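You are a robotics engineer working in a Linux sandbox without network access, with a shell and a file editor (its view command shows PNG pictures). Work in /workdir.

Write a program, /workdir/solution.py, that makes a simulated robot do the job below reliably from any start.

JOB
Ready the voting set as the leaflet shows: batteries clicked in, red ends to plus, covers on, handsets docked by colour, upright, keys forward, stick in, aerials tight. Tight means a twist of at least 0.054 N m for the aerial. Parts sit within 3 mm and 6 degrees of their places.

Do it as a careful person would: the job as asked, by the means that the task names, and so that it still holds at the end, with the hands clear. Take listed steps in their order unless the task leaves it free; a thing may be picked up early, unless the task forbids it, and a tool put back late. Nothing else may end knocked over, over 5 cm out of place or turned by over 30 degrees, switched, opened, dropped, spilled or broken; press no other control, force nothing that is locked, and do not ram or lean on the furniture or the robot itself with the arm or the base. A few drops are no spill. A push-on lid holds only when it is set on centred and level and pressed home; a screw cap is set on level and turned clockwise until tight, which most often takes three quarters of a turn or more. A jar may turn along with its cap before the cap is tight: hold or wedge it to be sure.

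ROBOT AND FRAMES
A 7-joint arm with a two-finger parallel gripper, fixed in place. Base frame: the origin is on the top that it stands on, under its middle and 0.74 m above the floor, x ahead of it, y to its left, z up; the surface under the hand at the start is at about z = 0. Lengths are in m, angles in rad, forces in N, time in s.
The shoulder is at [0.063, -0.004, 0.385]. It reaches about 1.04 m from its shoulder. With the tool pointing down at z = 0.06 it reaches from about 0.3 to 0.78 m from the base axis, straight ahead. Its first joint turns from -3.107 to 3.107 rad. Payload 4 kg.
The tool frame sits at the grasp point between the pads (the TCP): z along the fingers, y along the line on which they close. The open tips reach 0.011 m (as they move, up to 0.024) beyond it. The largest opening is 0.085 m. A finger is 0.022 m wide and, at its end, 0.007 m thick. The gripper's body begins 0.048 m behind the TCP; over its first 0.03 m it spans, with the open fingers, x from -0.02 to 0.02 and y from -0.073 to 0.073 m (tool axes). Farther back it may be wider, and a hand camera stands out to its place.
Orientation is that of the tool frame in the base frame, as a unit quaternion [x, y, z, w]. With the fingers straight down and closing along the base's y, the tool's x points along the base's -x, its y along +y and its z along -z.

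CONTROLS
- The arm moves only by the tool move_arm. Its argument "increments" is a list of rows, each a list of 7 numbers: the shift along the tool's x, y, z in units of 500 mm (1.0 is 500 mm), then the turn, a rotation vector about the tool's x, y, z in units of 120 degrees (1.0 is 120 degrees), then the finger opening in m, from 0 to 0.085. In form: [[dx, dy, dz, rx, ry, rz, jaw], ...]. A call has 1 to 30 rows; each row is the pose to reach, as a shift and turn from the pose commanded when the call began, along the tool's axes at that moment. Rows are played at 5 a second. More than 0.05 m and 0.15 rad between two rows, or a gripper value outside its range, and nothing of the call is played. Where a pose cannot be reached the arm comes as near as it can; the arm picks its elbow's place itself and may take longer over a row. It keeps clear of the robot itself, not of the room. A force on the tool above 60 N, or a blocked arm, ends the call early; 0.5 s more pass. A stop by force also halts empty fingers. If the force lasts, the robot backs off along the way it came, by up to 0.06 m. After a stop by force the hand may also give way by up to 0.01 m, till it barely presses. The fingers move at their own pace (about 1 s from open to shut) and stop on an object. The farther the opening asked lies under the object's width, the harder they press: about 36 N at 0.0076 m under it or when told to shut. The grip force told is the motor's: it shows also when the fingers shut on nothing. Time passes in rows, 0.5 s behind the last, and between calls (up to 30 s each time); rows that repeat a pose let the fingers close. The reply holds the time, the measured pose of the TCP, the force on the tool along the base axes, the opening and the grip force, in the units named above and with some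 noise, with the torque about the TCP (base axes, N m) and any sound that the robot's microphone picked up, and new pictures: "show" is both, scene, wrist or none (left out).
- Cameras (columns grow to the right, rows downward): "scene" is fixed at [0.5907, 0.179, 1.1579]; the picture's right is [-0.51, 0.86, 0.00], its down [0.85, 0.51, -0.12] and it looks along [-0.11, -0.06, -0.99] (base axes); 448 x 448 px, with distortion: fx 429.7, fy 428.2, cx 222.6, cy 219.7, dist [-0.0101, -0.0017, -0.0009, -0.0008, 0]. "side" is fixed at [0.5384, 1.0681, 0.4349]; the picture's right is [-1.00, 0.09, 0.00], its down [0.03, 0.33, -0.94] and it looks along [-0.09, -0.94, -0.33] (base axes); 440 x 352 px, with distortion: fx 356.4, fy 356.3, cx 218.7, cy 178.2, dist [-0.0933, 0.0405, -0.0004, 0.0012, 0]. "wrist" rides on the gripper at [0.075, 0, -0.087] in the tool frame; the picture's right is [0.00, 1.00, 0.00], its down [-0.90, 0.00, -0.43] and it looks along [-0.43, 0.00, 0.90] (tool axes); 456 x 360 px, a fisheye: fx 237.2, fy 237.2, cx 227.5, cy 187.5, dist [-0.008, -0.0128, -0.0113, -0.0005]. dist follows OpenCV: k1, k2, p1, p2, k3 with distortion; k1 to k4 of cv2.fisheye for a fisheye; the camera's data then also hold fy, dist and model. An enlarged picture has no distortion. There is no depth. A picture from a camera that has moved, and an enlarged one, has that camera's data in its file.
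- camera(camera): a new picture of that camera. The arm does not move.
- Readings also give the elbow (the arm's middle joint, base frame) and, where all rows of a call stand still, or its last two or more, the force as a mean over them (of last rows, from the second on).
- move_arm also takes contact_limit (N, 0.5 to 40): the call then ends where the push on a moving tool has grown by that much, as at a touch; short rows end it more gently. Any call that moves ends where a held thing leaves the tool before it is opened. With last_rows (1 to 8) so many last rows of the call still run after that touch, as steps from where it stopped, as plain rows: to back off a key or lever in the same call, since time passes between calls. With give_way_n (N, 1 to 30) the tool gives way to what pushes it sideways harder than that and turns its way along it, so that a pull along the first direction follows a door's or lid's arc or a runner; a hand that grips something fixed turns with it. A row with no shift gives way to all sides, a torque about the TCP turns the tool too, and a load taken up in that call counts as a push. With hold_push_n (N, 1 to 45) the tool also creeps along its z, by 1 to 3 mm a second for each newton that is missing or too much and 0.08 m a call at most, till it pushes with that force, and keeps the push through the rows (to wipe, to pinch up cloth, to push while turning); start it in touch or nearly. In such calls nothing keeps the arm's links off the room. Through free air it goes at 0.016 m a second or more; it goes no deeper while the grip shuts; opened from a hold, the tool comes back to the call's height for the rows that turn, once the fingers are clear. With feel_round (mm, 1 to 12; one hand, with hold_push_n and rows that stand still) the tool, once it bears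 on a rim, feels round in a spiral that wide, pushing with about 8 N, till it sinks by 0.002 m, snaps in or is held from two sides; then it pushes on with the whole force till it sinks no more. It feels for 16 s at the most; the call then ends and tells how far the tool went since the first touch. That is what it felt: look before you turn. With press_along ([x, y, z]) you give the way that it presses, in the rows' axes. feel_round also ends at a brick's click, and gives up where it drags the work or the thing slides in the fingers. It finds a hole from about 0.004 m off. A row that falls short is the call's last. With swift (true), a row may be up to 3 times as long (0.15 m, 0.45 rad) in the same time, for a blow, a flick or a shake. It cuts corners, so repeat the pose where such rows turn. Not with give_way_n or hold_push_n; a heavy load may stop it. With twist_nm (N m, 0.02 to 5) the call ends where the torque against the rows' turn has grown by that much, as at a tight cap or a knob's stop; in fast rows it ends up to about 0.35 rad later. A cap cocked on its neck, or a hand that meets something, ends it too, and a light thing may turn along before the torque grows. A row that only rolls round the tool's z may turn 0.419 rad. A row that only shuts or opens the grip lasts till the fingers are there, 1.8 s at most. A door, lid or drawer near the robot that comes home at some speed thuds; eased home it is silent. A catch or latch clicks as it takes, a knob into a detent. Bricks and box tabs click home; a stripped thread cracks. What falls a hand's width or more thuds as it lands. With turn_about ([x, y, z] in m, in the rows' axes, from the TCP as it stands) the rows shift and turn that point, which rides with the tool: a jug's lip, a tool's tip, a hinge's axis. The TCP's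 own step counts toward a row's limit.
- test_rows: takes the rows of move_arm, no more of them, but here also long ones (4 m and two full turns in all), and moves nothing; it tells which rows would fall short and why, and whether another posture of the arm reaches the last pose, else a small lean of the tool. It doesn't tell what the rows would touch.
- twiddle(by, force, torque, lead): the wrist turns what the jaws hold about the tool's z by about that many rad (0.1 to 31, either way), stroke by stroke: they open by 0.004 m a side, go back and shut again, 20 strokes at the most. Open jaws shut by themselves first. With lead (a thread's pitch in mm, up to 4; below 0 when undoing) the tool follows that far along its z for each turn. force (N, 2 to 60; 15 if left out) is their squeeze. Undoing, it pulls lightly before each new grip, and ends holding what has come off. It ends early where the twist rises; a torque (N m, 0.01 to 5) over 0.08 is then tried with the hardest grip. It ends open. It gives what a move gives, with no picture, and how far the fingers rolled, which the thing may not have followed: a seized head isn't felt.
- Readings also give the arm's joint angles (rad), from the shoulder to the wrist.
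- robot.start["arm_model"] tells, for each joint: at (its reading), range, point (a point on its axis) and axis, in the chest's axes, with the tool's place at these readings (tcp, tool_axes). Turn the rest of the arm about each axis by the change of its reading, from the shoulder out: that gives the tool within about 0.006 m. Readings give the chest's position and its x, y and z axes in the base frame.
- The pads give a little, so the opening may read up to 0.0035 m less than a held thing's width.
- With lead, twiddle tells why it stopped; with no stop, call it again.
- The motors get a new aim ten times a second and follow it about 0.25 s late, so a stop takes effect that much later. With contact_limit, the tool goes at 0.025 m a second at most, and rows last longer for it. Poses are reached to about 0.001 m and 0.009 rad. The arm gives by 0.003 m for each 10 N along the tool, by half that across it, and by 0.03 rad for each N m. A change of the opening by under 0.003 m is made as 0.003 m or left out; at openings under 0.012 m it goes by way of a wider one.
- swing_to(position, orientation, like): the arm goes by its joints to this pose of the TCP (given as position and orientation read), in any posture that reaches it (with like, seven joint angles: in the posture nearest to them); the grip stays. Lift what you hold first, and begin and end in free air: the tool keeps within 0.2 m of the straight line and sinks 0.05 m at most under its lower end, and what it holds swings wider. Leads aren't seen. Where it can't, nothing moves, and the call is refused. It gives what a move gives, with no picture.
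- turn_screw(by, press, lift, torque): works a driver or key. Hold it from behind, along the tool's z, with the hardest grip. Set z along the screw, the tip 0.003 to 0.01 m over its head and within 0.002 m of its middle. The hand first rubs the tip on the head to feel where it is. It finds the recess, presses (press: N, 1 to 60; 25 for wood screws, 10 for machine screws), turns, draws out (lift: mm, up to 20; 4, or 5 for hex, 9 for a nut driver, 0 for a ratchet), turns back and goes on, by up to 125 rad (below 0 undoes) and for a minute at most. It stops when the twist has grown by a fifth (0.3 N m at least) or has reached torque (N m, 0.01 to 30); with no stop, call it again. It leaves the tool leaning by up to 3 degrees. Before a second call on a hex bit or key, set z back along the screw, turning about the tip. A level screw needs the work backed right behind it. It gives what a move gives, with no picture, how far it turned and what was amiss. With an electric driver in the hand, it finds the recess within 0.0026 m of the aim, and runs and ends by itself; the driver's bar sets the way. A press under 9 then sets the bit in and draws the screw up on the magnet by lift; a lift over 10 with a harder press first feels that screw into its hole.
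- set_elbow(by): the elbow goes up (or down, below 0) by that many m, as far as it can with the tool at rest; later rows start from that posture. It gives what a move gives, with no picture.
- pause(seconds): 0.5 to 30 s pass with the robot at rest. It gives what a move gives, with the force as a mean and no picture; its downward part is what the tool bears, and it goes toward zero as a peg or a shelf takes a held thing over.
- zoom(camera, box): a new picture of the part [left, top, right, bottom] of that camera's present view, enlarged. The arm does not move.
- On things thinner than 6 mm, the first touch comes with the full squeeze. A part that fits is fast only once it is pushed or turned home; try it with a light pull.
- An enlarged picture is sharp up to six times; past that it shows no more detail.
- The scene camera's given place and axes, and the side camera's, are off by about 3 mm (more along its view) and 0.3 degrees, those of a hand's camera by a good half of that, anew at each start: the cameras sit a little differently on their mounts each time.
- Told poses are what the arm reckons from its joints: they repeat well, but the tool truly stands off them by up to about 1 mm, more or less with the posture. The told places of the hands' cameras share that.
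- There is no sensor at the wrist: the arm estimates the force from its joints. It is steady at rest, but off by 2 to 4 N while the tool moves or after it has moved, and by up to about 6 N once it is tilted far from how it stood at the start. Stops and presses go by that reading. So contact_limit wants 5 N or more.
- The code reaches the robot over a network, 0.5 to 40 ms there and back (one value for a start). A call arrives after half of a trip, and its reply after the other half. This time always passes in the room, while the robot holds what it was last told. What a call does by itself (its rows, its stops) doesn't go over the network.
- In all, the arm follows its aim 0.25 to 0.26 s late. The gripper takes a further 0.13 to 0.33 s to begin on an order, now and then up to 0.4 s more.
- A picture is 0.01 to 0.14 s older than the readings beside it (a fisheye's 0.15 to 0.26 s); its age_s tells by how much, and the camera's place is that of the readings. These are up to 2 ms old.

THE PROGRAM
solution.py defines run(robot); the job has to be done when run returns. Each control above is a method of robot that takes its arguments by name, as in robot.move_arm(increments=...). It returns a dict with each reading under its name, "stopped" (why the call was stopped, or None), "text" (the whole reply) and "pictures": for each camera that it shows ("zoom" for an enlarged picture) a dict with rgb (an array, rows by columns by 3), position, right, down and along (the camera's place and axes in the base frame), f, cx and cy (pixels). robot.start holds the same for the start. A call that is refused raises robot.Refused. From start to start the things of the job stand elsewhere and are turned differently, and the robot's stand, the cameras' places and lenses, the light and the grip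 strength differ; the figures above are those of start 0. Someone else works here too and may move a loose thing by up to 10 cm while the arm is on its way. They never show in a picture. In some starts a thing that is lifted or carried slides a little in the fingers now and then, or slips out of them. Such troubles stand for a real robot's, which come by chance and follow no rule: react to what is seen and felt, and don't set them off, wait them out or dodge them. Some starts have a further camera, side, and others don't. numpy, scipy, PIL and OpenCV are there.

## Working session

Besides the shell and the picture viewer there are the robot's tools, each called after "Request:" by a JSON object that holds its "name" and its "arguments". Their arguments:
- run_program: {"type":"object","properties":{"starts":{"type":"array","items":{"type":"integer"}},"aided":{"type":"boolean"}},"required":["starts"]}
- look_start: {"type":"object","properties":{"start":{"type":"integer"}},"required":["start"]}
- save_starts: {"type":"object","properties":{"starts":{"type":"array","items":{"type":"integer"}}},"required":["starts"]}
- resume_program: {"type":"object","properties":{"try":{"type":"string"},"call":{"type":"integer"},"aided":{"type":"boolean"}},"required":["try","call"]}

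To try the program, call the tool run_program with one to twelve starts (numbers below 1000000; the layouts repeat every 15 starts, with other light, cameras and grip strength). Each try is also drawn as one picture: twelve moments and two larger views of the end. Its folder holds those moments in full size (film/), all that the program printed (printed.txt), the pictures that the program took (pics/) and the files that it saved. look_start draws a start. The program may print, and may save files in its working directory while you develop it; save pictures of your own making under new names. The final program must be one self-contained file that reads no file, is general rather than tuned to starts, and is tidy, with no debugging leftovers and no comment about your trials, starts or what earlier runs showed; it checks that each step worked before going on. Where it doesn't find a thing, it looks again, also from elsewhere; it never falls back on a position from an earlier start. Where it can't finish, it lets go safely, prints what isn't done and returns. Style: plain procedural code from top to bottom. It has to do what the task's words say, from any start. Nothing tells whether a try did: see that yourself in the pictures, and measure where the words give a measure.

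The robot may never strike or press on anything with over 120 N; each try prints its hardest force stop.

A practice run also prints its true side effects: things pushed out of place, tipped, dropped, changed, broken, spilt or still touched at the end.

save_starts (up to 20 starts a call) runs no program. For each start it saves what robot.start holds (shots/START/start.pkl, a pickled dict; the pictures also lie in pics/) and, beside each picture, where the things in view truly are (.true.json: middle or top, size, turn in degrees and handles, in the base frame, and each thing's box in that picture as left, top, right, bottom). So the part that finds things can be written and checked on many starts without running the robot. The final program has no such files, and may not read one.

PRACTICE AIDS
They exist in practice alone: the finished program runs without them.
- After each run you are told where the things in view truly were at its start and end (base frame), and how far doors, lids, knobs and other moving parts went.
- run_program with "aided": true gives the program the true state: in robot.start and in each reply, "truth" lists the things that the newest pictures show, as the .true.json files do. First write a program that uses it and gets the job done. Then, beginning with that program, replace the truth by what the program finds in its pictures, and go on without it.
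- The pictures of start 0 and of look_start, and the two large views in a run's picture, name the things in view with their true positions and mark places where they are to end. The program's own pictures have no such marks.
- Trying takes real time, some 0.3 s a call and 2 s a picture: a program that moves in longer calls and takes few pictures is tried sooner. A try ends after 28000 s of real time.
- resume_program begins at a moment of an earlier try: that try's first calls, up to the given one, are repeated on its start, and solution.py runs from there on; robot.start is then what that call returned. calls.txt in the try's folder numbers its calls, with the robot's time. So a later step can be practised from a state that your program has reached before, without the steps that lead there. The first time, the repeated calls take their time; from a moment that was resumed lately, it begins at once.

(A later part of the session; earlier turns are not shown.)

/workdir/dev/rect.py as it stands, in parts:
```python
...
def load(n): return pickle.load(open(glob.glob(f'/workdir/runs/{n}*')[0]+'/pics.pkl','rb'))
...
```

```bash
cd /workdir; ls; ls dev runs; cat dev/p1_geometry.py
```

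```text
a.png
b.png
dev
m0.png
m12.png
m6.png
pics
runs
shots
solution.py
start0
dev:
c2.py
calib.py
col.py
ex1.py
ex2.py
ex3.py
ex4.py
ex5.py
ex6.py
ex_base.py
ex_m.py
fing.py
he.pkl
mont.py
p1_geometry.py
p2_arm.py
p3_vision.py
rect.py
t1.py
t2.py
t3.py
t4.py
vt.py

runs:
002_start2
004_start8
005_start2
005_start8
005_start9
006_start8
007_start8
008_start8
009_start8
"""Readies the voting set: batteries, covers, handsets, receiver stick, aerials.

Poses are 4 x 4 matrices in the base frame; lengths are in m, angles in rad.
"""
import itertools

import cv2
import numpy as np
from scipy.spatial.transform import Rotation

MM = 0.001
DEG = np.pi / 180
X, Y, Z = np.eye(3)
COLOURS = ("orange", "green", "blue")

bot = {}      # the robot, its last readings and its calibration
world = {}    # name -> what is known about that thing


# ---------------------------------------------------------------- poses

def unit(v):
    return np.asarray(v, float) / (np.linalg.norm(v) + 1e-12)


def pose(R=None, p=(0, 0, 0)):
    T = np.eye(4)
    if R is not None:
        T[:3, :3] = R
    T[:3, 3] = p
    return T


def shift(x=0.0, y=0.0, z=0.0):
    return pose(None, (x, y, z))


def turn(axis, angle=1.0):
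    return pose(cv2.Rodrigues(np.asarray(axis, float) * angle)[0])


def inverse(T):
    return pose(T[:3, :3].T, -T[:3, :3].T @ T[:3, 3])


def apply(T, points):
    return np.asarray(points, float) @ T[:3, :3].T + T[:3, 3]


def moved(T, v):
    return shift(*v) @ T


def flat(x, y, z, yaw):
    return shift(x, y, z) @ turn(Z, yaw)


def yaw_of(T):
    return np.arctan2(T[1, 0], T[0, 0])


def rotvec(R):
    return Rotation.from_matrix(R[:3, :3]).as_rotvec()


def gap(A, B):
    """Distance and angle between two poses."""
    return np.linalg.norm(A[:3, 3] - B[:3, 3]), np.linalg.norm(rotvec(inverse(A) @ B))


def between(A, B, t):
    T = A @ turn(rotvec(inverse(A) @ B), t)
    T[:3, 3] = (1 - t) * A[:3, 3] + t * B[:3, 3]
    return T


def wrapped(angle):
    return (angle + np.pi) % (2 * np.pi) - np.pi


def hand_down(p, yaw, pitch=0.0, roll=0.0):
    """Tool pose with the camera's side toward yaw; pitch swings the fingers toward that side."""
    return flat(*p, yaw) @ turn(X, np.pi) @ turn(Y, pitch) @ turn(X, roll)


# ---------------------------------------------------------------- shapes (given in mm)
# A shape is a list of convex parts, each a set of points and a radius of rounding.

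def box(x0, x1, y0, y1, z0, z1, r=0.0):
    corners = itertools.product((x0 + r, x1 - r), (y0 + r, y1 - r), (z0 + r, z1 - r))
    return np.array(list(corners), float) * MM, r * MM


def patch(x, y, length, width, z=0.0):
    return box(x - length / 2, x + length / 2, y - width / 2, y + width / 2, z, z)


def rod(axis, rings, r=0.0):
    """A round part along an axis, through rings of (place, diameter)."""
    a = np.linspace(0, 2 * np.pi, 24, endpoint=False)
    points = [np.roll([s, (d / 2 - r) * np.cos(t), (d / 2 - r) * np.sin(t)], axis) for s, d in rings for t in a]
    return np.array(points) * MM, r * MM


def tip_reach(width):
    """How far the finger tips stand beyond the TCP at this opening."""
    return np.sqrt(0.05715 ** 2 - (width / 2 - 0.006) ** 2) - 0.03298


def pad(width, side):
    tip, y = tip_reach(width) / MM, width / 2 / MM
    rim = [(s * (11 - 3.6 + 3.6 * np.cos(a)), tip - 3.6 + 3.6 * np.sin(a))
           for s in (1, -1) for a in np.linspace(0, np.pi / 2, 5)]
    rim += [(11, tip - 36), (-11, tip - 36)]
    return np.array([(x, side * d, z) for x, z in rim for d in (y, y + 6.6)]) * MM, 0.0


def finger_backs(width):
    """What stands behind the pads: finger bones, links and the gripper's body."""
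    tip, y = tip_reach(width) / MM, width / 2 / MM
    parts = [box(-20, 20, -40, 40, -90, -47)]
    for side in (1, -1):
        knuckle = box(-15, 15, side * (y + 1), side * (y + 22), tip - 50, tip - 37)[0]
        root = box(-20, 20, side * 6, side * 62, -78, -70)[0]
        parts += [box(-8, 8, side * (y + 6), side * (y + 13.5), tip - 40, tip - 4),
                  (np.vstack([knuckle, root]), 0.0)]
    return parts


def fingers(width):
    return [pad(width, 1), pad(width, -1)] + finger_backs(width)


def placed(shape, T):
    return [(apply(T, points), r) for points, r in shape]


BATTERY = [rod(0, [(-24.2, 14.2), (23.2, 14.2)], 0.5)]           # x toward the red end
COVER = [box(-33, 33, -25, 25, -5.5, 5.2, 0.6)]
HANDSET = [box(-62, -30.4, -25, 25, -11.5, 11.5, 1.8),           # x toward the top, z toward the back
           box(36.4, 62, -25, 25, -11.5, 11.5, 1.8),
           box(-62, 62, -25, 25, -11.5, 1.2, 1.8),
           box(-27, 33, -21.5, 21.5, 0, 4)]
DOCK_TOP = 0.044                                                 # the dock's frame lies in its top, y to its back
DOCK = [box(-134.8, 134.8, -59.9, 59.9, -44, 0)]
DOCK_MARKS = [patch(x, -44.1, 50.2, 12.2) for x in (-80, 0, 80)] + [patch(40, 40, 18.1, 11.1)]
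DOCK_SLOTS = [patch(x, -16.1, 51.6, 24.6) for x in (-80, 0, 80)]
```

```bash
cd /workdir; cat dev/p2_arm.py; cat dev/p3_vision.py
```

```text
# ---------------------------------------------------------------- the arm's kinematics

def read_arm_model(start):
    model = start["arm_model"]
    chest = pose(np.array(start["chest axes"]).T, start["chest position"])
    bot["at"] = np.array(model["at"])
    bot["limits"] = np.array(model["range"]).T + [[0.12, 0.1, 0.12, 0.3, 0.12, 0.1, 0.25],
                                                  [-0.12, -0.1, -0.12, -0.1, -0.12, -0.1, -0.25]]
    bot["points"] = apply(chest, model["point"])
    bot["axes"] = np.array([unit(chest[:3, :3] @ axis) for axis in model["axis"]])
    axes = Rotation.from_matrix(np.array(model["tool_axes"]).T).as_matrix()
    bot["tcp"] = chest @ pose(axes, model["tcp"])


def forward(q):
    """Tool poses, and points on and directions of the joints' axes, for rows of joint angles."""
    T = np.tile(np.eye(4), (len(q), 1, 1))
    points, axes = [], []
    for j, (point, axis) in enumerate(zip(bot["points"], bot["axes"])):
        points.append(T[:, :3, :3] @ point + T[:, :3, 3])
        axes.append(T[:, :3, :3] @ axis)
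        step = np.tile(np.eye(4), (len(q), 1, 1))
        step[:, :3, :3] = Rotation.from_rotvec(np.outer(q[:, j] - bot["at"][j], axis)).as_matrix()
        step[:, :3, 3] = point - step[:, :3, :3] @ point
        T = T @ step
    return T @ bot["tcp"], np.stack(points, 1), np.stack(axes, 1)


def solve(goals, q, rounds=25):
    """Joint angles near q that reach each of the tool poses, and which of them do."""
    goals, q = np.asarray(goals), np.clip(q, *bot["limits"])
    for _ in range(rounds + 1):
        T, points, axes = forward(q)
        twist = Rotation.from_matrix(goals[:, :3, :3] @ T[:, :3, :3].transpose(0, 2, 1)).as_rotvec()
        miss = np.hstack([goals[:, :3, 3] - T[:, :3, 3], 0.3 * twist])
        if np.abs(miss).max() < 0.0002:
            break
        J = np.concatenate([np.cross(axes, T[:, None, :3, 3] - points), 0.3 * axes], 2)
        free = np.ones(q.shape + (1,))
        for _ in range(2):
            K = J * free
            step = (K @ np.linalg.solve(K.transpose(0, 2, 1) @ K + 1e-4 * np.eye(6), miss[..., None]))[..., 0]
            free[(q <= bot["limits"][0]) & (step < 0) | (q >= bot["limits"][1]) & (step > 0)] = 0
        q = np.clip(q + step / np.maximum(1, np.abs(step).max(1, keepdims=True) / 0.4), *bot["limits"])
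    return q, np.abs(miss).max(1) < 0.0008


def strain(q):
    """How awkward a posture is: the elbow swung aside, stretched or folded, a wrist near its end."""
    over = np.maximum(np.abs(q[:, 4:]) - [1.2, 1.6, 2.3], 0)
    return (0.5 * q[:, 2] ** 2 + np.sum(over ** 2 * [0.5, 4, 2], 1)
            + 6 * np.maximum(0.7 - q[:, 3], 0) ** 2 + 10 * np.maximum(q[:, 3] - 2.2, 0) ** 2)


def postures(goals):
    """The easiest elbow-up posture for each tool pose, and its strain (inf where there is none)."""
    goals = np.asarray(goals)
    wrist = goals[:, :3, 3] - 0.31 * goals[:, :3, 2] - bot["points"][1]
    best, cost = np.zeros((len(goals), 7)), np.full(len(goals), np.inf)
    span = np.linalg.norm(wrist, axis=1)
    for swivel in (0.0, 0.6, -0.6):
        i = np.flatnonzero((span > 0.24) & (span < 0.74) & (cost > 0.3))
        if len(i) == 0:
            break
        q = np.zeros((len(i), 7))
        q[:, 0] = np.arctan2(wrist[i, 1], wrist[i, 0]) + swivel
        q[:, 2] = swivel
        q[:, 3] = np.arccos(np.clip((span[i] ** 2 - 0.2759) / 0.2645, -1, 1))
        q[:, 1] = np.arccos(wrist[i, 2] / span[i]) - np.arcsin(0.3143 * np.sin(q[:, 3]) / span[i])
        q[:, 5] = 0.5
        T = forward(q)[0]
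        q[:, 6] = np.arctan2(-np.sum(goals[i, :3, 0] * T[:, :3, 1], 1), np.sum(goals[i, :3, 0] * T[:, :3, 0], 1))
        q, reached = solve(goals[i], q)
        new = np.where(reached & (np.abs(q[:, 2]) < 1.4), strain(q), np.inf)
        better = new < cost[i]
        best[i[better]], cost[i[better]] = q[better], new[better]
    return best, cost


# ---------------------------------------------------------------- pictures

CAMERA_MOUNT = shift(0.0751, 0, -0.0867) @ turn(Y, -0.4446) @ turn(Z, 90 * DEG)
WOOD = np.array([175.0, 155.0, 125.0])
HUES = {"orange": (23, 22), "green": (135, 60), "blue": (221, 35), "yellow": (51, 19), "red": (0, 19)}


def camera_pose(pic):
    return pose(np.stack([pic["right"], pic["down"], pic["along"]], 1), pic["position"])


def project(pic, points):
    x, y, z = apply(inverse(pic["pose"]), np.atleast_2d(points)).T
    d = pic.get("dist")
    if d is not None and pic["model"] == "fisheye":
        r = np.hypot(x, y) + 1e-12
        t = np.minimum(np.arctan2(r, z), 1.3)
        k = t * (1 + d[0] * t ** 2 + d[1] * t ** 4 + d[2] * t ** 6 + d[3] * t ** 8) / r
        u, v = x * k, y * k
    else:
        u, v = x / np.maximum(z, 0.005), y / np.maximum(z, 0.005)
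        if d is not None:
            rr = np.minimum(u * u + v * v, 1.5)
            k = 1 + d[0] * rr + d[1] * rr ** 2 + d[4] * rr ** 3
            u, v = (u * k + 2 * d[2] * u * v + d[3] * (rr + 2 * u * u),
                    v * k + 2 * d[3] * u * v + d[2] * (rr + 2 * v * v))
    return np.stack([pic["cx"] + pic["f"] * u, pic["cy"] + pic.get("fy", pic["f"]) * v], 1)


def sample(image, uv):
    uv = uv.astype(np.float32)
    return cv2.remap(image, uv[..., 0], uv[..., 1], cv2.INTER_LINEAR, borderMode=cv2.BORDER_CONSTANT)


def prepared(raw, gain, mount_error):
    """A picture with its camera's pose corrected and its colour cast taken out."""
    pic = dict(raw)
    pic["pose"] = camera_pose(raw) @ mount_error
    pic["image"] = cv2.GaussianBlur(raw["rgb"].astype(np.float32), (0, 0), 0.7) * gain.astype(np.float32)
    pic["hsv"] = cv2.cvtColor(pic["image"] + 3, cv2.COLOR_RGB2HSV)
    pic["maps"] = {}
    return pic


def likeness(pic, kind):
    """A map that is high where the picture shows this colour."""
    if kind not in pic["maps"]:
        hue, sat, value = cv2.split(pic["hsv"])
        if kind in HUES:
            middle, reach = HUES[kind]
            m = sat * np.clip((reach - np.abs((hue - middle + 180) % 360 - 180)) / 8, 0, 1) * np.clip(value / 25 - 0.6, 0, 1)
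        elif kind == "battery":
            m = sat * np.clip((48 - np.abs((hue - 25 + 180) % 360 - 180)) / 8, 0, 1) * np.clip(value / 25 - 0.6, 0, 1)
        elif kind == "white":
            m = np.clip(1 - 2 * sat, 0, 1) * np.clip(value / 120, 0, 1)
        elif kind == "bright":
            m = np.log(value + 10) / 2
        else:
            m = -np.log(value + 10) / 2
        pic["maps"][kind] = m.astype(np.float32)
    return pic["maps"][kind]


def draw(pic, shape, grow=0.0):
    """The pixels that a shape (in the base frame) covers, grown by so many pixels."""
    mask = np.zeros(pic["image"].shape[:2], np.uint8)
    for points, r in shape:
        depth = np.linalg.norm(points.mean(0) - pic["pose"][:3, 3])
        hull = cv2.convexHull(np.round(np.clip(project(pic, points), -3000, 3000) * 8).astype(np.int32))
        cv2.fillConvexPoly(mask, hull, 1, shift=3)
        edge = int(round(2 * (grow + r * pic["f"] / depth)))
        if edge > 1:
            cv2.polylines(mask, [hull], True, 1, edge, shift=3)
    return mask


def outline(pic, shape, T):
    """Points on a shape's outline (in its own frame), their outward normals and rounding in pixels."""
    parts = placed(shape, T)
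    found = []
    for k, ((own, r), (points, _)) in enumerate(zip(shape, parts)):
        uv = project(pic, points)
        ring = cv2.convexHull(uv.astype(np.float32), returnPoints=False).ravel()
        a, b = ring, np.roll(ring, -1)
        step = uv[b] - uv[a]
        length = np.linalg.norm(step, axis=1) + 1e-9
        ends = np.cumsum(length)
        s = np.arange(1.0, ends[-1], max(2.0, ends[-1] / 160))
        i = np.searchsorted(ends, s)
        t = 1 - (ends[i] - s) / length[i]
        spots = own[a[i]] + t[:, None] * (own[b[i]] - own[a[i]])
        seen = apply(T, spots)
        at = project(pic, seen)
        normal = step[i, ::-1] * [1, -1] / length[i, None]
        normal *= np.sign(np.sum((at - uv[ring].mean(0)) * normal, 1))[:, None]
        bulge = r * pic["f"] / np.linalg.norm(seen - pic["pose"][:3, 3], axis=1)
        free = np.ones(len(s), bool)
        if len(shape) > 1 and len(s):
            others = draw(pic, parts[:k] + parts[k + 1:]).astype(np.float32)
            free = sample(others, (at + normal * (bulge[:, None] + 2.5))[None])[0] < 0.3
        found.append(np.column_stack([spots, normal, bulge])[free])
    found = np.vstack(found)
    return found[:, :3], found[:, 3:5], found[:, 5]


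def find_edges(pic, kind, at, normal, reach):
    """How far along each normal the colour ends, and whether it clearly does."""
    s = np.arange(-reach - 2.0, reach + 2.01, 0.5)
    line = at[:, None] + s[None, :, None] * normal[:, None]
    side = normal[:, None, ::-1] * [1, -1]
    m, rgb = (sum(sample(image, line + k * side) for k in (-1, 0, 1)) / 3 for image in (likeness(pic, kind), pic["image"]))
    fall = np.maximum(m[:, :-8] - m[:, 8:], 0)
    contrast = np.linalg.norm(rgb[:, 3:-5] - rgb[:, 5:-3], axis=2)
    rows = np.arange(len(at))
    k = np.argmax(fall * np.sqrt(contrast) * (1 - 0.4 * (s[4:-4] / reach) ** 2), 1)
    near = np.clip(k[:, None] + np.arange(-2, 3), 0, fall.shape[1] - 1)
    k = np.clip(near[rows, np.argmax(contrast[rows[:, None], near], 1)], 1, fall.shape[1] - 2)
    a, b, c = (contrast[rows, k + j] for j in (-1, 0, 1))
    offset = s[4 + k] + 0.5 * np.clip(0.5 * (c - a) / np.maximum(2 * b - a - c, 1e-6), -1, 1)
    return offset, (fall[rows, k] > 0.08) & (b > 3)


def fit(pic, layers, T, slack, hidden=None, axes=None, reaches=(12, 7, 4, 2.5, 2)):
    """Moves a model until its outline lies on the picture's edges.

    layers lists (shape, colour); slack tells how far the pose may stray along and about the
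    given axes. Returns the pose and the share of the visible outline that lies on edges.
    """
    axes = np.eye(3) if axes is None else axes[:3, :3]
    blocked = np.ones(pic["image"].shape[:2], np.float32)
    blocked[5:-5, 5:-5] = 0 if hidden is None else hidden[5:-5, 5:-5]
    slack = np.maximum(slack, 1e-7)
    total, share = np.zeros(6), 0.0
    for reach in reaches:
        found, count = [], 0
        for shape, kind in layers:
            spots, normal, bulge = outline(pic, shape, T)
            if len(spots) == 0:
                continue
            at = project(pic, apply(T, spots)) + normal * bulge[:, None]
            visible = sample(1 - blocked, at[None])[0] > 0.9
            offset, clear = find_edges(pic, kind, at, normal, reach)
            goal = np.sum(at * normal, 1) + offset - bulge
            found.append(np.column_stack([spots, normal, goal])[visible & clear])
            count += visible.sum()
        found = np.vstack(found) if found else np.zeros((0, 6))
        if len(found) < 12:
            return T, 0.0
        spots, normal, goal = found[:, :3], found[:, 3:5], found[:, 5]
        for scale in (reach / 2, reach / 3, reach / 4, reach / 4):
            points = apply(T, spots)
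            at = project(pic, points)
            miss = goal - np.sum(at * normal, 1)
            slope = np.stack([np.sum((project(pic, points + 1e-5 * e) - at) * normal, 1) / 1e-5 for e in np.eye(3)], 1)
            J = np.hstack([slope @ axes, np.cross(points - T[:3, 3], slope) @ axes]) * slack
            w = 0.5 / (1 + (miss / scale) ** 2) ** 2
            step = np.linalg.solve(J.T @ (J * w[:, None]) + np.eye(6), J.T @ (w * miss) - total / slack) * slack
            total += step
            T = pose(turn(axes @ step[3:])[:3, :3] @ T[:3, :3], T[:3, 3] + axes @ step[:3])
        share = np.sum(np.abs(miss) < 1.2) / max(count, 30)
    return T, share
```

```bash
cd /workdir; cat dev/ex_m.py; cat dev/ex5.py; cat dev/vt.py; cat dev/rect.py; cat dev/mont.py
```

```text
import pickle
LOG=[]; PICS={}
def log(*a):
    LOG.append(" ".join(str(x) for x in a)); open("log.txt", "w").write("\n".join(LOG) + "\n")
def show(T): return np.round(np.r_[T[:3,3]*1000,rotvec(T)/DEG],2).tolist()
def say(tag):
    r=bot["reply"]
    log(tag, "t", r["clock"], np.round(np.array(r["position"])*1000,1).tolist(), "F", r["force"], "M", r["torque"], "w", r["width"], r["grip_force"], (r["stopped"] or "")[:60], [l for l in r["text"].split("\n") if l.split(":")[0] not in ("clock","position","orientation","force","torque","width","grip_force","joint angles","elbow","chest position","chest axes","mean force","joints allow a turn about the tool's z of")] or "")
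def dump(): pickle.dump(PICS, open("pics.pkl", "wb"))
def note(reply):
    bot["reply"] = reply
    bot["tool"] = pose(Rotation.from_quat(reply["orientation"]).as_matrix(), reply["position"])
    bot["joints"] = np.array(reply["joint angles"]); bot["width"] = reply["width"]; bot["force"] = np.array(reply["force"])
    return reply
def row(step, jaw):
    return [float(v) for v in np.r_[step[:3, 3] / 0.5, rotvec(step) / (120 * DEG), jaw]]
def go(T, jaw=None, stride=0.035, hold=0, **kw):
    bot["jaw"] = bot["jaw"] if jaw is None else jaw
    while True:
        step = inverse(bot["tool"]) @ T; d, a = gap(np.eye(4), step)
        n = int(max(1, np.ceil(d / stride), np.ceil(a / 0.12)))
        rows = [row(between(np.eye(4), step, k / n), bot["jaw"]) for k in range(1, n + 1)]
        rows += rows[-1:] * hold
        r = note(bot["robot"].move_arm(increments=rows[:30], **kw))
        if r["stopped"] or len(rows) <= 30: return r
def settle(T, n=4):
    go(T, hold=1)
    hist = []
    for k in range(n):
        d, a = gap(bot["tool"], T); e = inverse(T) @ bot["tool"]; hist.append(np.round(np.r_[e[:3, 3], rotvec(e)] * 1000, 1).tolist())
        if d < 0.0003 and a < 0.012: break
        go(T if a > 0.012 else moved(bot["tool"], 0.8 * (T[:3, 3] - bot["tool"][:3, 3])))
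    log("   settle", hist if n > 4 else hist[-1])
def grip(jaw, n=1, **kw):
    bot["jaw"] = jaw
    return note(bot["robot"].move_arm(increments=[row(np.eye(4), jaw)] * n, **kw))
def swing(T):
    a = np.arctan2(T[1, 3], T[0, 3] - 0.06)
    like = [a, 0.5, 0, 1.6, 0, 1.0, wrapped(yaw_of(T) - a)]
    return note(bot["robot"].swing_to(position=T[:3, 3].tolist(), orientation=Rotation.from_matrix(T[:3, :3]).as_quat().tolist(), like=[float(x) for x in like]))
def zoom(camera, points, margin=6, tag=None):
    view = dict(bot["robot"].start["pictures"][camera])
    view["pose"] = bot["tool"] @ CAMERA_MOUNT if camera == "wrist" else camera_pose(view)
    uv = project(view, points); H, W = view["rgb"].shape[:2]
    lo, hi = uv.min(0) - margin, uv.max(0) + margin; half = max(25, max(hi - lo) / 2); c = (lo + hi) / 2
    b = np.clip(np.r_[c - half, c + half], 0, [W, H, W, H])
    raw = bot["robot"].zoom(camera=camera, box=[int(v) for v in b])["pictures"]["zoom"]
    pic = prepared(raw, bot["gain"], bot["E"] if camera == "wrist" else np.eye(4))
    pic["tool"] = camera_pose(raw) @ inverse(CAMERA_MOUNT); pic["w"] = bot["width"]
    PICS[tag or str(len(PICS))] = {k: v for k, v in pic.items() if k not in ("image", "hsv", "maps")}
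    return pic
def points_of(shape, T): return np.vstack([p for p, r in placed(shape, T)])
def begin(robot):
    if "scene" not in robot.start.get("pictures", {}) or "arm_model" not in robot.start:
        st = dict(robot.pause(seconds=0.5)); st["pictures"] = {}; tr = {}
        for c in ("wrist", "side", "scene"):
            r = robot.camera(camera=c); st["pictures"].update(r["pictures"]); st["truth"] = r.get("truth")
        robot.start = st
    bot["robot"] = robot; note(robot.start); bot["jaw"] = min(0.085, robot.start["width"]); bot["E"] = np.eye(4)
    im = robot.start["pictures"]["wrist"]["rgb"].reshape(-1, 3).astype(float)
    bot["gain"] = WOOD / np.median(im[(im[:, 0] > im[:, 2] * 1.1) & (im.max(1) > 60)], 0)
def calibrate():
    w = bot["width"]; pads = [pad(w, 1), pad(w, -1)]
    pic = zoom("wrist", points_of(pads, bot["tool"]), 12, "cal"); pic["pose"] = CAMERA_MOUNT; c = CAMERA_MOUNT[:3, 3]
    T, sh = fit(pic, [(placed(pads, shift(*-c)), "dark")], shift(*c), [0.003] * 3 + [0.005] * 3, draw(pic, finger_backs(w), 4), reaches=(20, 12, 7, 4, 2.5, 2))
    bot["E"] = inverse(CAMERA_MOUNT) @ inverse(T @ shift(*-c)) @ CAMERA_MOUNT
    log("cal", bot["E"].tolist(), sh)
def truth(name): return [x for x in bot["robot"].start["truth"] if x["name"] == name]
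def tpose(t, z=None): return flat(*t["centre"][:2], t["centre"][2] if z is None else z, t["yaw"] * DEG)
def measure(layers, T, slack, tag, axes=None, held=False):
    pic = zoom("wrist", np.vstack([points_of(s, T) for s, k in layers]), 12, tag)
    hid = draw(pic, placed(fingers(bot["width"]), pic["tool"]), 4)
    T2, sh = fit(pic, layers, T, slack, hid, axes, reaches=(20, 12, 7, 4, 2.5, 2))
    log("  fit", tag, show(inverse(T) @ T2), round(sh, 2))
    return inverse(pic["tool"]) @ T2 if held else T2
ON_TABLE = [0.004, 0.004, 0.001, 0, 0, 0.05]
def up(z=0.12):
    T = bot["tool"].copy(); T[2, 3] = z; go(T)
def facing(T):
    a = np.arctan2(T[1, 3], T[0, 3] - 0.06)
    return yaw_of(T) if np.cos(yaw_of(T) - a) > 0 else yaw_of(T) + np.pi
def down(dist, limit, stride=0.002, **kw):
    return go(moved(bot["tool"], (0, 0, -dist)), stride=stride, contact_limit=limit, **kw)
def run(robot):
    begin(robot)
    try: trial()
    finally: dump()
CLOSED = [box(-62, 62, -25, 25, -11.5, 11.5, 1.8)]
DOCKL = [(DOCK, "dark"), (DOCK_MARKS, "bright"), (DOCK_SLOTS, "dark")]
def trial():
    up(); swing(hand_down([0.35, 0.38, 0.12], 0.8)); grip(0.085, 3); calibrate()
    H = tpose(truth("orange voting handset")[0], 0.0115)
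    G = H @ hand_down([0.055, 0, 0.0255 - 0.0115], np.pi, 45 * DEG)
    swing(moved(G @ shift(0, 0, -0.04), (0, 0, 0.08))); say("sw"); log(bot["joints"]); go(G @ shift(0, 0, -0.05), hold=2)
    H = measure([(CLOSED, "orange")], H, ON_TABLE, "H")
    G = H @ hand_down([0.055, 0, 0.0255 - 0.0115], np.pi, 45 * DEG)
    grip(0.065); settle(G, 5); say("at"); grip(0.04); grip(0.04, 2); say("gripped"); held = inverse(bot["tool"]) @ H
    zoom("side", points_of(HANDSET, H), 25, "side0")
    up(0.16); grip(0.04, 2); say("lifted")
    held = measure([(CLOSED, "orange")], bot["tool"] @ held, [0.002, 0.0005, 0.002, 0.01, 0.1, 0.01], "held", bot["tool"] @ held, True)
    U = flat(0.42, 0.26, 0.062, 0.6) @ turn(Y, -90 * DEG)
    goal = U @ inverse(held); log(show(goal), goal[:3, 2])
    swing(moved(goal, (0, 0, 0.06))); log(bot["joints"]); go(moved(goal, (0, 0, 0.01)), hold=2)
    held = measure([(CLOSED, "orange")], bot["tool"] @ held, [0.002, 0.0005, 0.002, 0.01, 0.1, 0.01], "held2", bot["tool"] @ held, True)
    goal = U @ inverse(held); go(moved(goal, (0, 0, 0.004))); say("above"); down(0.01, 5); say("down")
    zoom("side", points_of(HANDSET, U), 25, "side1")
    grip(0.07); say("open"); go(bot["tool"] @ shift(0, 0, -0.06)); grip(0.085); up(0.2)
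    G = hand_down([0.42, 0.26, 0.124 - 0.025 + tip_reach(0.05)], 0.6)
    swing(moved(G, (0, 0, 0.07))); go(moved(G, (0, 0, 0.04)), hold=2)
    U = measure([(CLOSED, "orange")], U, ON_TABLE, "U")
    G = U @ turn(Y, 90 * DEG) @ hand_down([0, 0, 0.062 - 0.025 + tip_reach(0.05)], 0)
    grip(0.065); settle(G, 5); grip(0.04); grip(0.04, 2); say("gripped"); held = inverse(bot["tool"]) @ U
    up(0.2); grip(0.04, 2)
    held = measure([(CLOSED, "orange")], bot["tool"] @ held, [0.002, 0.0005, 0.002, 0.01, 0.1, 0.01], "held3", bot["tool"] @ held, True)
    D = tpose(truth("voting dock")[0], DOCK_TOP)
    seat = D @ shift(0.08, -0.0161, 0.062) @ turn(Z, -90 * DEG) @ turn(Y, -90 * DEG)
    goal = seat @ inverse(held)
    swing(moved(goal, (0, 0, 0.07))); log(bot["joints"]); go(moved(goal, (0, 0, 0.015)), hold=2)
    pic = zoom("wrist", points_of(DOCK, D), 5, "dock")
    hid = draw(pic, placed(fingers(bot["width"]) + placed(CLOSED, held), pic["tool"]), 5)
    D2, sh = fit(pic, DOCKL, D, ON_TABLE, hid); log("dock", show(inverse(D) @ D2), sh); D = D2
    seat = D @ shift(0.08, -0.0161, 0.062) @ turn(Z, -90 * DEG) @ turn(Y, -90 * DEG)
    goal = seat @ inverse(held); settle(moved(goal, (0, 0, 0.003)), 5); say("above")
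    zoom("wrist", points_of(CLOSED, seat), 15, "above")
    for k in range(24):
        r = go(moved(bot["tool"], (0, 0, -0.002))); say(" step")
        if r["stopped"] or r["force"][2] > 25: break
    grip(0.062); say("open"); up(0.2); grip(0.085); grip(0.085, 2)
    zoom("side", points_of(DOCK, D), 25, "side2")
import pickle,glob,sys
for f in ['p1_geometry.py','p3_vision.py']: exec(open('/workdir/dev/'+f).read())
from rect import load,save
from mont import mont
def overlay(pic,layers,T,k=1,hidden=None):
    im=np.clip(pic['image'],0,255).astype(np.uint8); im=cv2.resize(im,None,fx=k,fy=k,interpolation=cv2.INTER_CUBIC)
    if hidden is not None:
        c,_=cv2.findContours(cv2.resize(hidden,None,fx=k,fy=k,interpolation=0),cv2.RETR_LIST,cv2.CHAIN_APPROX_NONE); cv2.drawContours(im,c,-1,(0,255,255),1)
    for shape,kind in layers:
        s,n,b=outline(pic,shape,T)
        for u in project(pic,apply(T,s))+n*b[:,None]: cv2.circle(im,tuple(np.round(((u+.5)*k-.5)*8).astype(int)),6,(255,0,255),-1,cv2.LINE_AA,3)
    return im
def show(T): return np.round(np.r_[T[:3,3]*1000,rotvec(T)/DEG],2)
def finger_cal(raw,w):
    pic=prepared(raw,np.ones(3),np.eye(4)); pic['pose']=CAMERA_MOUNT; c=CAMERA_MOUNT[:3,3]
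    hid=draw(pic,finger_backs(w),4); L=[(placed([pad(w,1),pad(w,-1)],shift(*-c)),'dark')]
    T,sh=fit(pic,L,shift(*c),[0.003]*3+[0.005]*3,hid,reaches=(20,12,7,4,2.5,2))
    return inverse(CAMERA_MOUNT)@inverse(T@shift(*-c))@CAMERA_MOUNT
def gain_of(run,cam='wrist'):
    im=cv2.imread(glob.glob(f'/workdir/runs/{run}*')[0]+f'/pics/000_{cam}.png')[...,::-1].reshape(-1,3).astype(float)
    c=im[(im[:,0]>im[:,2]*1.1)&(im.max(1)>60)]; return WOOD/np.median(c,0)
def fit_dims(items,model,d0,sig):
    """items: (pic,T,hidden,slack); model(d)->layers"""
    from scipy.optimize import least_squares
    d=np.array(d0,float); Ts=[i[1] for i in items]
    for it in range(4):
        obs=[]
        for j,(pic,_,hid,slack) in enumerate(items):
            Ts[j],sh=fit(pic,model(d),Ts[j],slack,hid,reaches=(12,7,4,2.5) if it==0 else (3,2))
            for l,(shape,kind) in enumerate(model(d)):
                s,n,b=outline(pic,shape,Ts[j]); at=project(pic,apply(Ts[j],s))+n*b[:,None]
                off,ok=find_edges(pic,kind,at,n,4); ok&=sample(hid.astype(np.float32),at[None])[0]<0.1; ok&=(at.min(1)>5)&(at.max(1)<pic['image'].shape[0]-5)
                obs.append((j,l,(at+n*off[:,None])[ok]))
        def F(v):
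            L=model(v[:len(d)]); out=[(v[:len(d)]-d0)/sig]
            for j,l,e in obs:
                x=v[len(d)+4*j:len(d)+4*j+4]; T=moved(Ts[j],x[:3]*MM)@turn(Z,x[3]*0.01); pic=items[j][0]; best=np.full(len(e),1e9)
                for pts,r in placed(L[l][0],T):
                    uv=project(pic,pts); h=uv[cv2.convexHull(uv.astype(np.float32),returnPoints=False).ravel()]
                    st=np.roll(h,-1,0)-h; nn=st[:,::-1]*[1,-1]/(np.linalg.norm(st,axis=1)[:,None]+1e-9); nn*=np.sign(((h+st/2-h.mean(0))*nn).sum(1))[:,None]
                    best=np.minimum(best,((e[:,None]-h)*nn).sum(2).max(1)-r*pic['f']/np.linalg.norm(pts.mean(0)-pic['pose'][:3,3]))
                out.append(best)
            out.append((v[len(d)+2::4]+np.array([(T[2,3]-i[1][2,3])*1000 for T,i in zip(Ts,items)]))*2)
            return np.concatenate(out)
        r=least_squares(F,np.r_[d,np.zeros(4*len(items))],loss='cauchy',f_scale=0.5,diff_step=None,x_scale=1.0); d=r.x[:len(d)]
        for j in range(len(items)):
            x=r.x[len(d)+4*j:len(d)+4*j+4]; Ts[j]=moved(Ts[j],x[:3]*MM)@turn(Z,x[3]*0.01)
    print('dims',np.round(d,2),'med',np.median(abs(r.fun)).round(2))
    return d,Ts
import numpy as np,cv2,pickle,glob
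from ex_base import project
from mont import mont
def load(n): return pickle.load(open(glob.glob(f'/workdir/runs/{n}*')[0]+'/pics.pkl','rb'))
def rect(pic,o,ex,ey,xr,yr,res=0.0002,grid=0.005):
    xs=np.arange(xr[0],xr[1],res); ys=np.arange(yr[1],yr[0],-res)
    X,Y=np.meshgrid(xs,ys); P=np.array(o)+X[...,None]*np.array(ex)+Y[...,None]*np.array(ey)
    uv=project(pic,P.reshape(-1,3)).reshape(*X.shape,2).astype(np.float32)
    im=cv2.remap(pic['rgb'],uv[...,0],uv[...,1],cv2.INTER_CUBIC)
    if grid:
        for g in np.arange(np.ceil(xr[0]/grid),xr[1]/grid):
            c=int(round((g*grid-xr[0])/res)); 
            if c<im.shape[1]:
                im[::6,c]=(0,255,255)
                if g%2==0: cv2.putText(im,f'{g*grid*1000:.0f}',(c-8,im.shape[0]-4),0,0.4,(255,255,0),1)
        for g in np.arange(np.ceil(yr[0]/grid),yr[1]/grid):
            c=int(round((yr[1]-g*grid)/res))
            if c<im.shape[0]:
                im[c,::6]=(0,255,255)
                if g%2==0: cv2.putText(im,f'{g*grid*1000:.0f}',(2,c+4),0,0.4,(255,255,0),1)
    return im
def flat(pic,c,yaw,z,xr,yr,**k):
    y=np.radians(yaw); return rect(pic,[c[0],c[1],z],[np.cos(y),np.sin(y),0],[-np.sin(y),np.cos(y),0],xr,yr,**k)
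def save(ims,out='/workdir/a.png',axis=0):
    if axis==0:
        W=max(i.shape[1] for i in ims); M=np.concatenate([np.pad(i,((0,0),(0,W-i.shape[1]),(0,0))) for i in ims],0)
    else:
        H=max(i.shape[0] for i in ims); M=np.concatenate([np.pad(i,((0,H-i.shape[0]),(0,0),(0,0))) for i in ims],1)
    if out: cv2.imwrite(out,M[...,::-1])
    return M
import sys,pickle,numpy as np,cv2
def mont(ims,out,cols=3,size=560,labels=None):
    rows=(len(ims)+cols-1)//cols
    hs=[int(size*im.shape[0]/max(im.shape[:2])) for im in ims]; H=max(hs)
    M=np.zeros((rows*H,cols*size,3),np.uint8)
    for j,im in enumerate(ims):
        k=size/max(im.shape[:2]); im=cv2.resize(np.ascontiguousarray(im),(int(im.shape[1]*k),int(im.shape[0]*k)),interpolation=cv2.INTER_CUBIC)
        if labels: cv2.putText(im,str(labels[j]),(3,14),0,0.5,(255,255,0),1)
        M[(j//cols)*H:(j//cols)*H+im.shape[0],(j%cols)*size:(j%cols)*size+im.shape[1]]=im[:H]
    cv2.imwrite(out,M[...,::-1])
if __name__=="__main__":
    import glob
    d=glob.glob(f'/workdir/runs/{sys.argv[1]}*')[0]
    P=pickle.load(open(d+'/pics.pkl','rb'))
    cols=int(sys.argv[2]); size=int(sys.argv[3]); keys=sys.argv[4:] or list(P)
    print(keys)
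    mont([P[k]['rgb'] for k in keys],'/workdir/a.png',cols,size,keys)
```

View /workdir/start0/pics/000_scene.png

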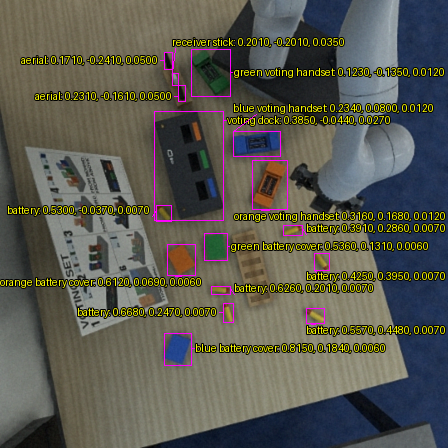

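```bash
cd /workdir; ls runs/009_start8 runs/009_start8/pics | head -50; cat runs/009_start8/calls.txt | head -60; cat runs/009_start8/log.txt; cat dev/ex6.py; cat shots/8/pics/*scene.true.json | python3 -c "
import json,sys
for t in json.load(sys.stdin): print(t)"; cat runs/008_start8/calls.txt | tail -20
```

```text
runs/009_start8:
calls.txt
film
film.png
log.txt
pics
printed.txt
solution.py

runs/009_start8/pics:
000_scene.json
000_scene.png
000_side.json
000_side.png
000_wrist.json
000_wrist.png
1 9.3 s swing_to
2 10.0 s move_arm
3 10.7 s move_arm
4 11.5 s move_arm
5 12.2 s move_arm
6 12.9 s move_arm
7 13.6 s move_arm
8 14.4 s move_arm
9 15.1 s move_arm
10 15.8 s move_arm
11 16.5 s move_arm
12 17.3 s move_arm
13 18.0 s move_arm
14 18.7 s move_arm
15 19.4 s move_arm
16 20.2 s move_arm
17 20.9 s move_arm
18 21.6 s move_arm
19 22.4 s move_arm
20 23.1 s move_arm
21 23.8 s move_arm
22 24.5 s move_arm
23 25.2 s move_arm
24 26.0 s move_arm
25 26.7 s move_arm
26 27.4 s move_arm
27 28.2 s move_arm
28 28.9 s move_arm
29 29.6 s move_arm
30 30.3 s move_arm
31 31.1 s move_arm
32 31.8 s move_arm
33 32.5 s move_arm
34 33.2 s move_arm
35 34.0 s move_arm
36 34.7 s move_arm
37 35.4 s move_arm
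38 36.1 s move_arm
39 36.9 s move_arm
40 37.6 s move_arm
41 38.3 s move_arm
42 39.0 s move_arm
43 39.8 s move_arm
44 40.5 s move_arm
45 41.2 s move_arm
46 41.9 s move_arm
47 42.7 s move_arm
48 43.4 s move_arm
49 44.1 s move_arm
50 44.8 s move_arm
51 45.6 s move_arm
52 46.3 s move_arm
53 47.0 s move_arm
54 47.7 s move_arm
55 48.5 s move_arm
56 49.2 s move_arm
57 49.9 s move_arm
58 50.6 s move_arm
59 51.4 s move_arm
60 52.1 s move_arm
shift 0 -0.1/-0.1/0.1 0.0/-0.1/0.0 0.0/-0.1/0.0 0.5/-0.2/0.1 0.6/-0.1/-0.1 0.6/-0.1/-0.1 1.6/0.0/0.1 1.4/0.0/0.1 1.4/0.0/0.1 1.4/0.0/0.1 1.4/0.0/0.1 2.5/-0.2/0.0 2.3/-0.2/0.1 2.4/-0.2/0.0 2.4/-0.2/0.0 2.4/-0.2/0.0 2.4/-0.2/0.0 1.4/-0.1/0.1 1.6/-0.1/0.1 1.5/-0.0/0.2 1.5/-0.0/0.1 1.5/-0.0/0.1
shift 1 0.0/0.0/0.0 0.0/0.0/0.0 -0.9/1.1/0.0 -0.7/1.1/-0.1 -0.8/1.0/0.0 -0.7/1.0/0.0 -0.7/1.0/0.0 -0.5/2.2/-0.3 -0.7/2.0/-0.1 -0.6/2.0/-0.2 -0.6/2.0/-0.2 -0.6/2.0/-0.2 -0.7/3.3/0.0 -0.8/3.1/0.1 -0.8/3.1/0.0 -0.8/3.1/0.0 -0.8/2.2/0.2 -0.7/2.3/0.0 -0.7/2.3/0.1 -0.7/2.3/0.1 -0.7/2.3/0.1 -0.9/1.0/0.2
shift 2 0.1/0.1/-0.1 0.1/0.1/-0.1 0.1/0.1/-0.1 0.1/0.1/-0.1 -0.1/0.3/1.3 -0.1/0.2/1.1 -0.1/0.2/1.2 -0.1/0.2/1.2 -0.1/0.2/1.2 -0.2/0.2/2.1 -0.1/0.1/2.0 -0.1/0.1/2.0 -0.1/0.1/2.0 -0.1/0.1/2.0 -0.1/0.1/2.0 -0.1/0.1/2.0 -0.1/0.1/2.0 -0.1/0.1/2.0 -0.1/0.1/2.0 0.1/0.1/1.0 0.1/0.1/1.1 -0.0/0.1/1.2
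turn 1 0.1/-0.1/-0.1/0.0 0.1/-0.1/-0.1/0.0 -0.0/0.3/-0.1/8.9 0.0/0.0/-0.1/8.9 -0.1/-0.0/0.0/6.3 0.0/0.0/-0.1/8.9 -0.1/-0.1/0.0/8.9 0.7/-0.1/-0.2/16.0 0.7/-0.1/-0.2/17.9 0.7/-0.1/-0.1/16.0 0.7/-0.1/-0.1/16.0 0.7/-0.3/-0.1/25.7 0.6/-0.1/-0.2/24.9 0.6/-0.1/-0.1/24.9
turn 2 0.1/0.1/0.0/0.0 0.0/0.0/0.0/0.0 0.1/0.1/-0.1/8.9 0.0/0.0/0.0/8.9 0.0/0.0/0.0/8.9 0.0/0.0/0.0/8.9 0.1/0.1/0.0/8.9 0.1/0.1/0.0/17.1 0.1/0.1/0.0/17.1 0.1/0.1/0.0/17.1 0.1/0.1/0.0/17.1 0.1/0.1/0.0/17.1 0.0/0.0/0.0/26.0 0.1/0.1/0.0/26.0
clock: 77.5
position: [0.4517, 0.2505, 0.0986]
orientation: [0.926, 0.377, 0.011, -0.006]
force: [0.8, 0.2, -0.2]
torque: [-0.2, -0.08, -0.08]
width: 0.0851
grip_force: 0.0
joint angles: [0.742, 0.803, 0.272, 1.831, -0.405, 0.539, 0.572]
elbow: [0.288, 0.201, 0.676]
joints allow a turn about the tool's z of: [4.363, -3.84]
chest position: [-0.0001, -0.0001, 0.3847]
chest axes: [[1.0, 0.0, 0.0], [0.0, 1.0, 0.0], [0.0, 0.0, 1.0]]
{'stopped': None, 'text': 'would fall short: row 1 (row 1: joint 4 at its end (1 is at the shoulder); short by 0.317 m and 0.0 rad; no clear posture reaches the last pose from here)', 'would fall short': 'row 1 (row 1: joint 4 at its end (1 is at the shoulder); short by 0.317 m and 0.0 rad; no clear posture reaches the last pose from here)', 'pictures': {}}
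def run(robot):
    begin(robot)
    swing(hand_down([0.45, 0.25, 0.10], 0.8, 0.0))
    for ax in range(3):
        T0 = bot["tool"].copy(); out = []
        for k in range(22):
            note(robot.move_arm(increments=[row(shift(*(np.eye(3)[ax] * 0.00025 * (1 if k < 14 else -1))), 0.085)]))
            out.append(np.round((inverse(T0) @ bot["tool"])[:3, 3] * 1000, 1).tolist())
        log("shift", ax, " ".join("/".join(f"{v:.1f}" for v in o) for o in out))
    for ax in (1, 2):
        T0 = bot["tool"].copy(); out = []
        for k in range(14):
            note(robot.move_arm(increments=[row(turn(np.eye(3)[ax], 0.002), 0.085)]))
            e = inverse(T0) @ bot["tool"]; out.append(np.r_[e[:3, 3], rotvec(e)[ax]] * 1000)
        log("turn", ax, " ".join("/".join(f"{v:.1f}" for v in o) for o in out))
    log(bot["reply"]["text"])
    log(robot.test_rows(increments=[row(shift(0.6, 0, 0), 0.085)]))
time_s
things
219 208.8 s move_arm
220 212.9 s swing_to
221 214.1 s move_arm
222 214.1 s zoom
223 223.1 s swing_to
224 224.6 s move_arm
225 224.7 s zoom
226 226.0 s move_arm
227 227.1 s move_arm
228 227.9 s move_arm
229 228.6 s move_arm
230 229.3 s move_arm
231 230.0 s move_arm
232 230.8 s move_arm
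233 232.1 s move_arm
234 233.0 s move_arm
235 233.0 s zoom
236 234.4 s move_arm
237 235.3 s move_arm
238 235.3 s zoom
```

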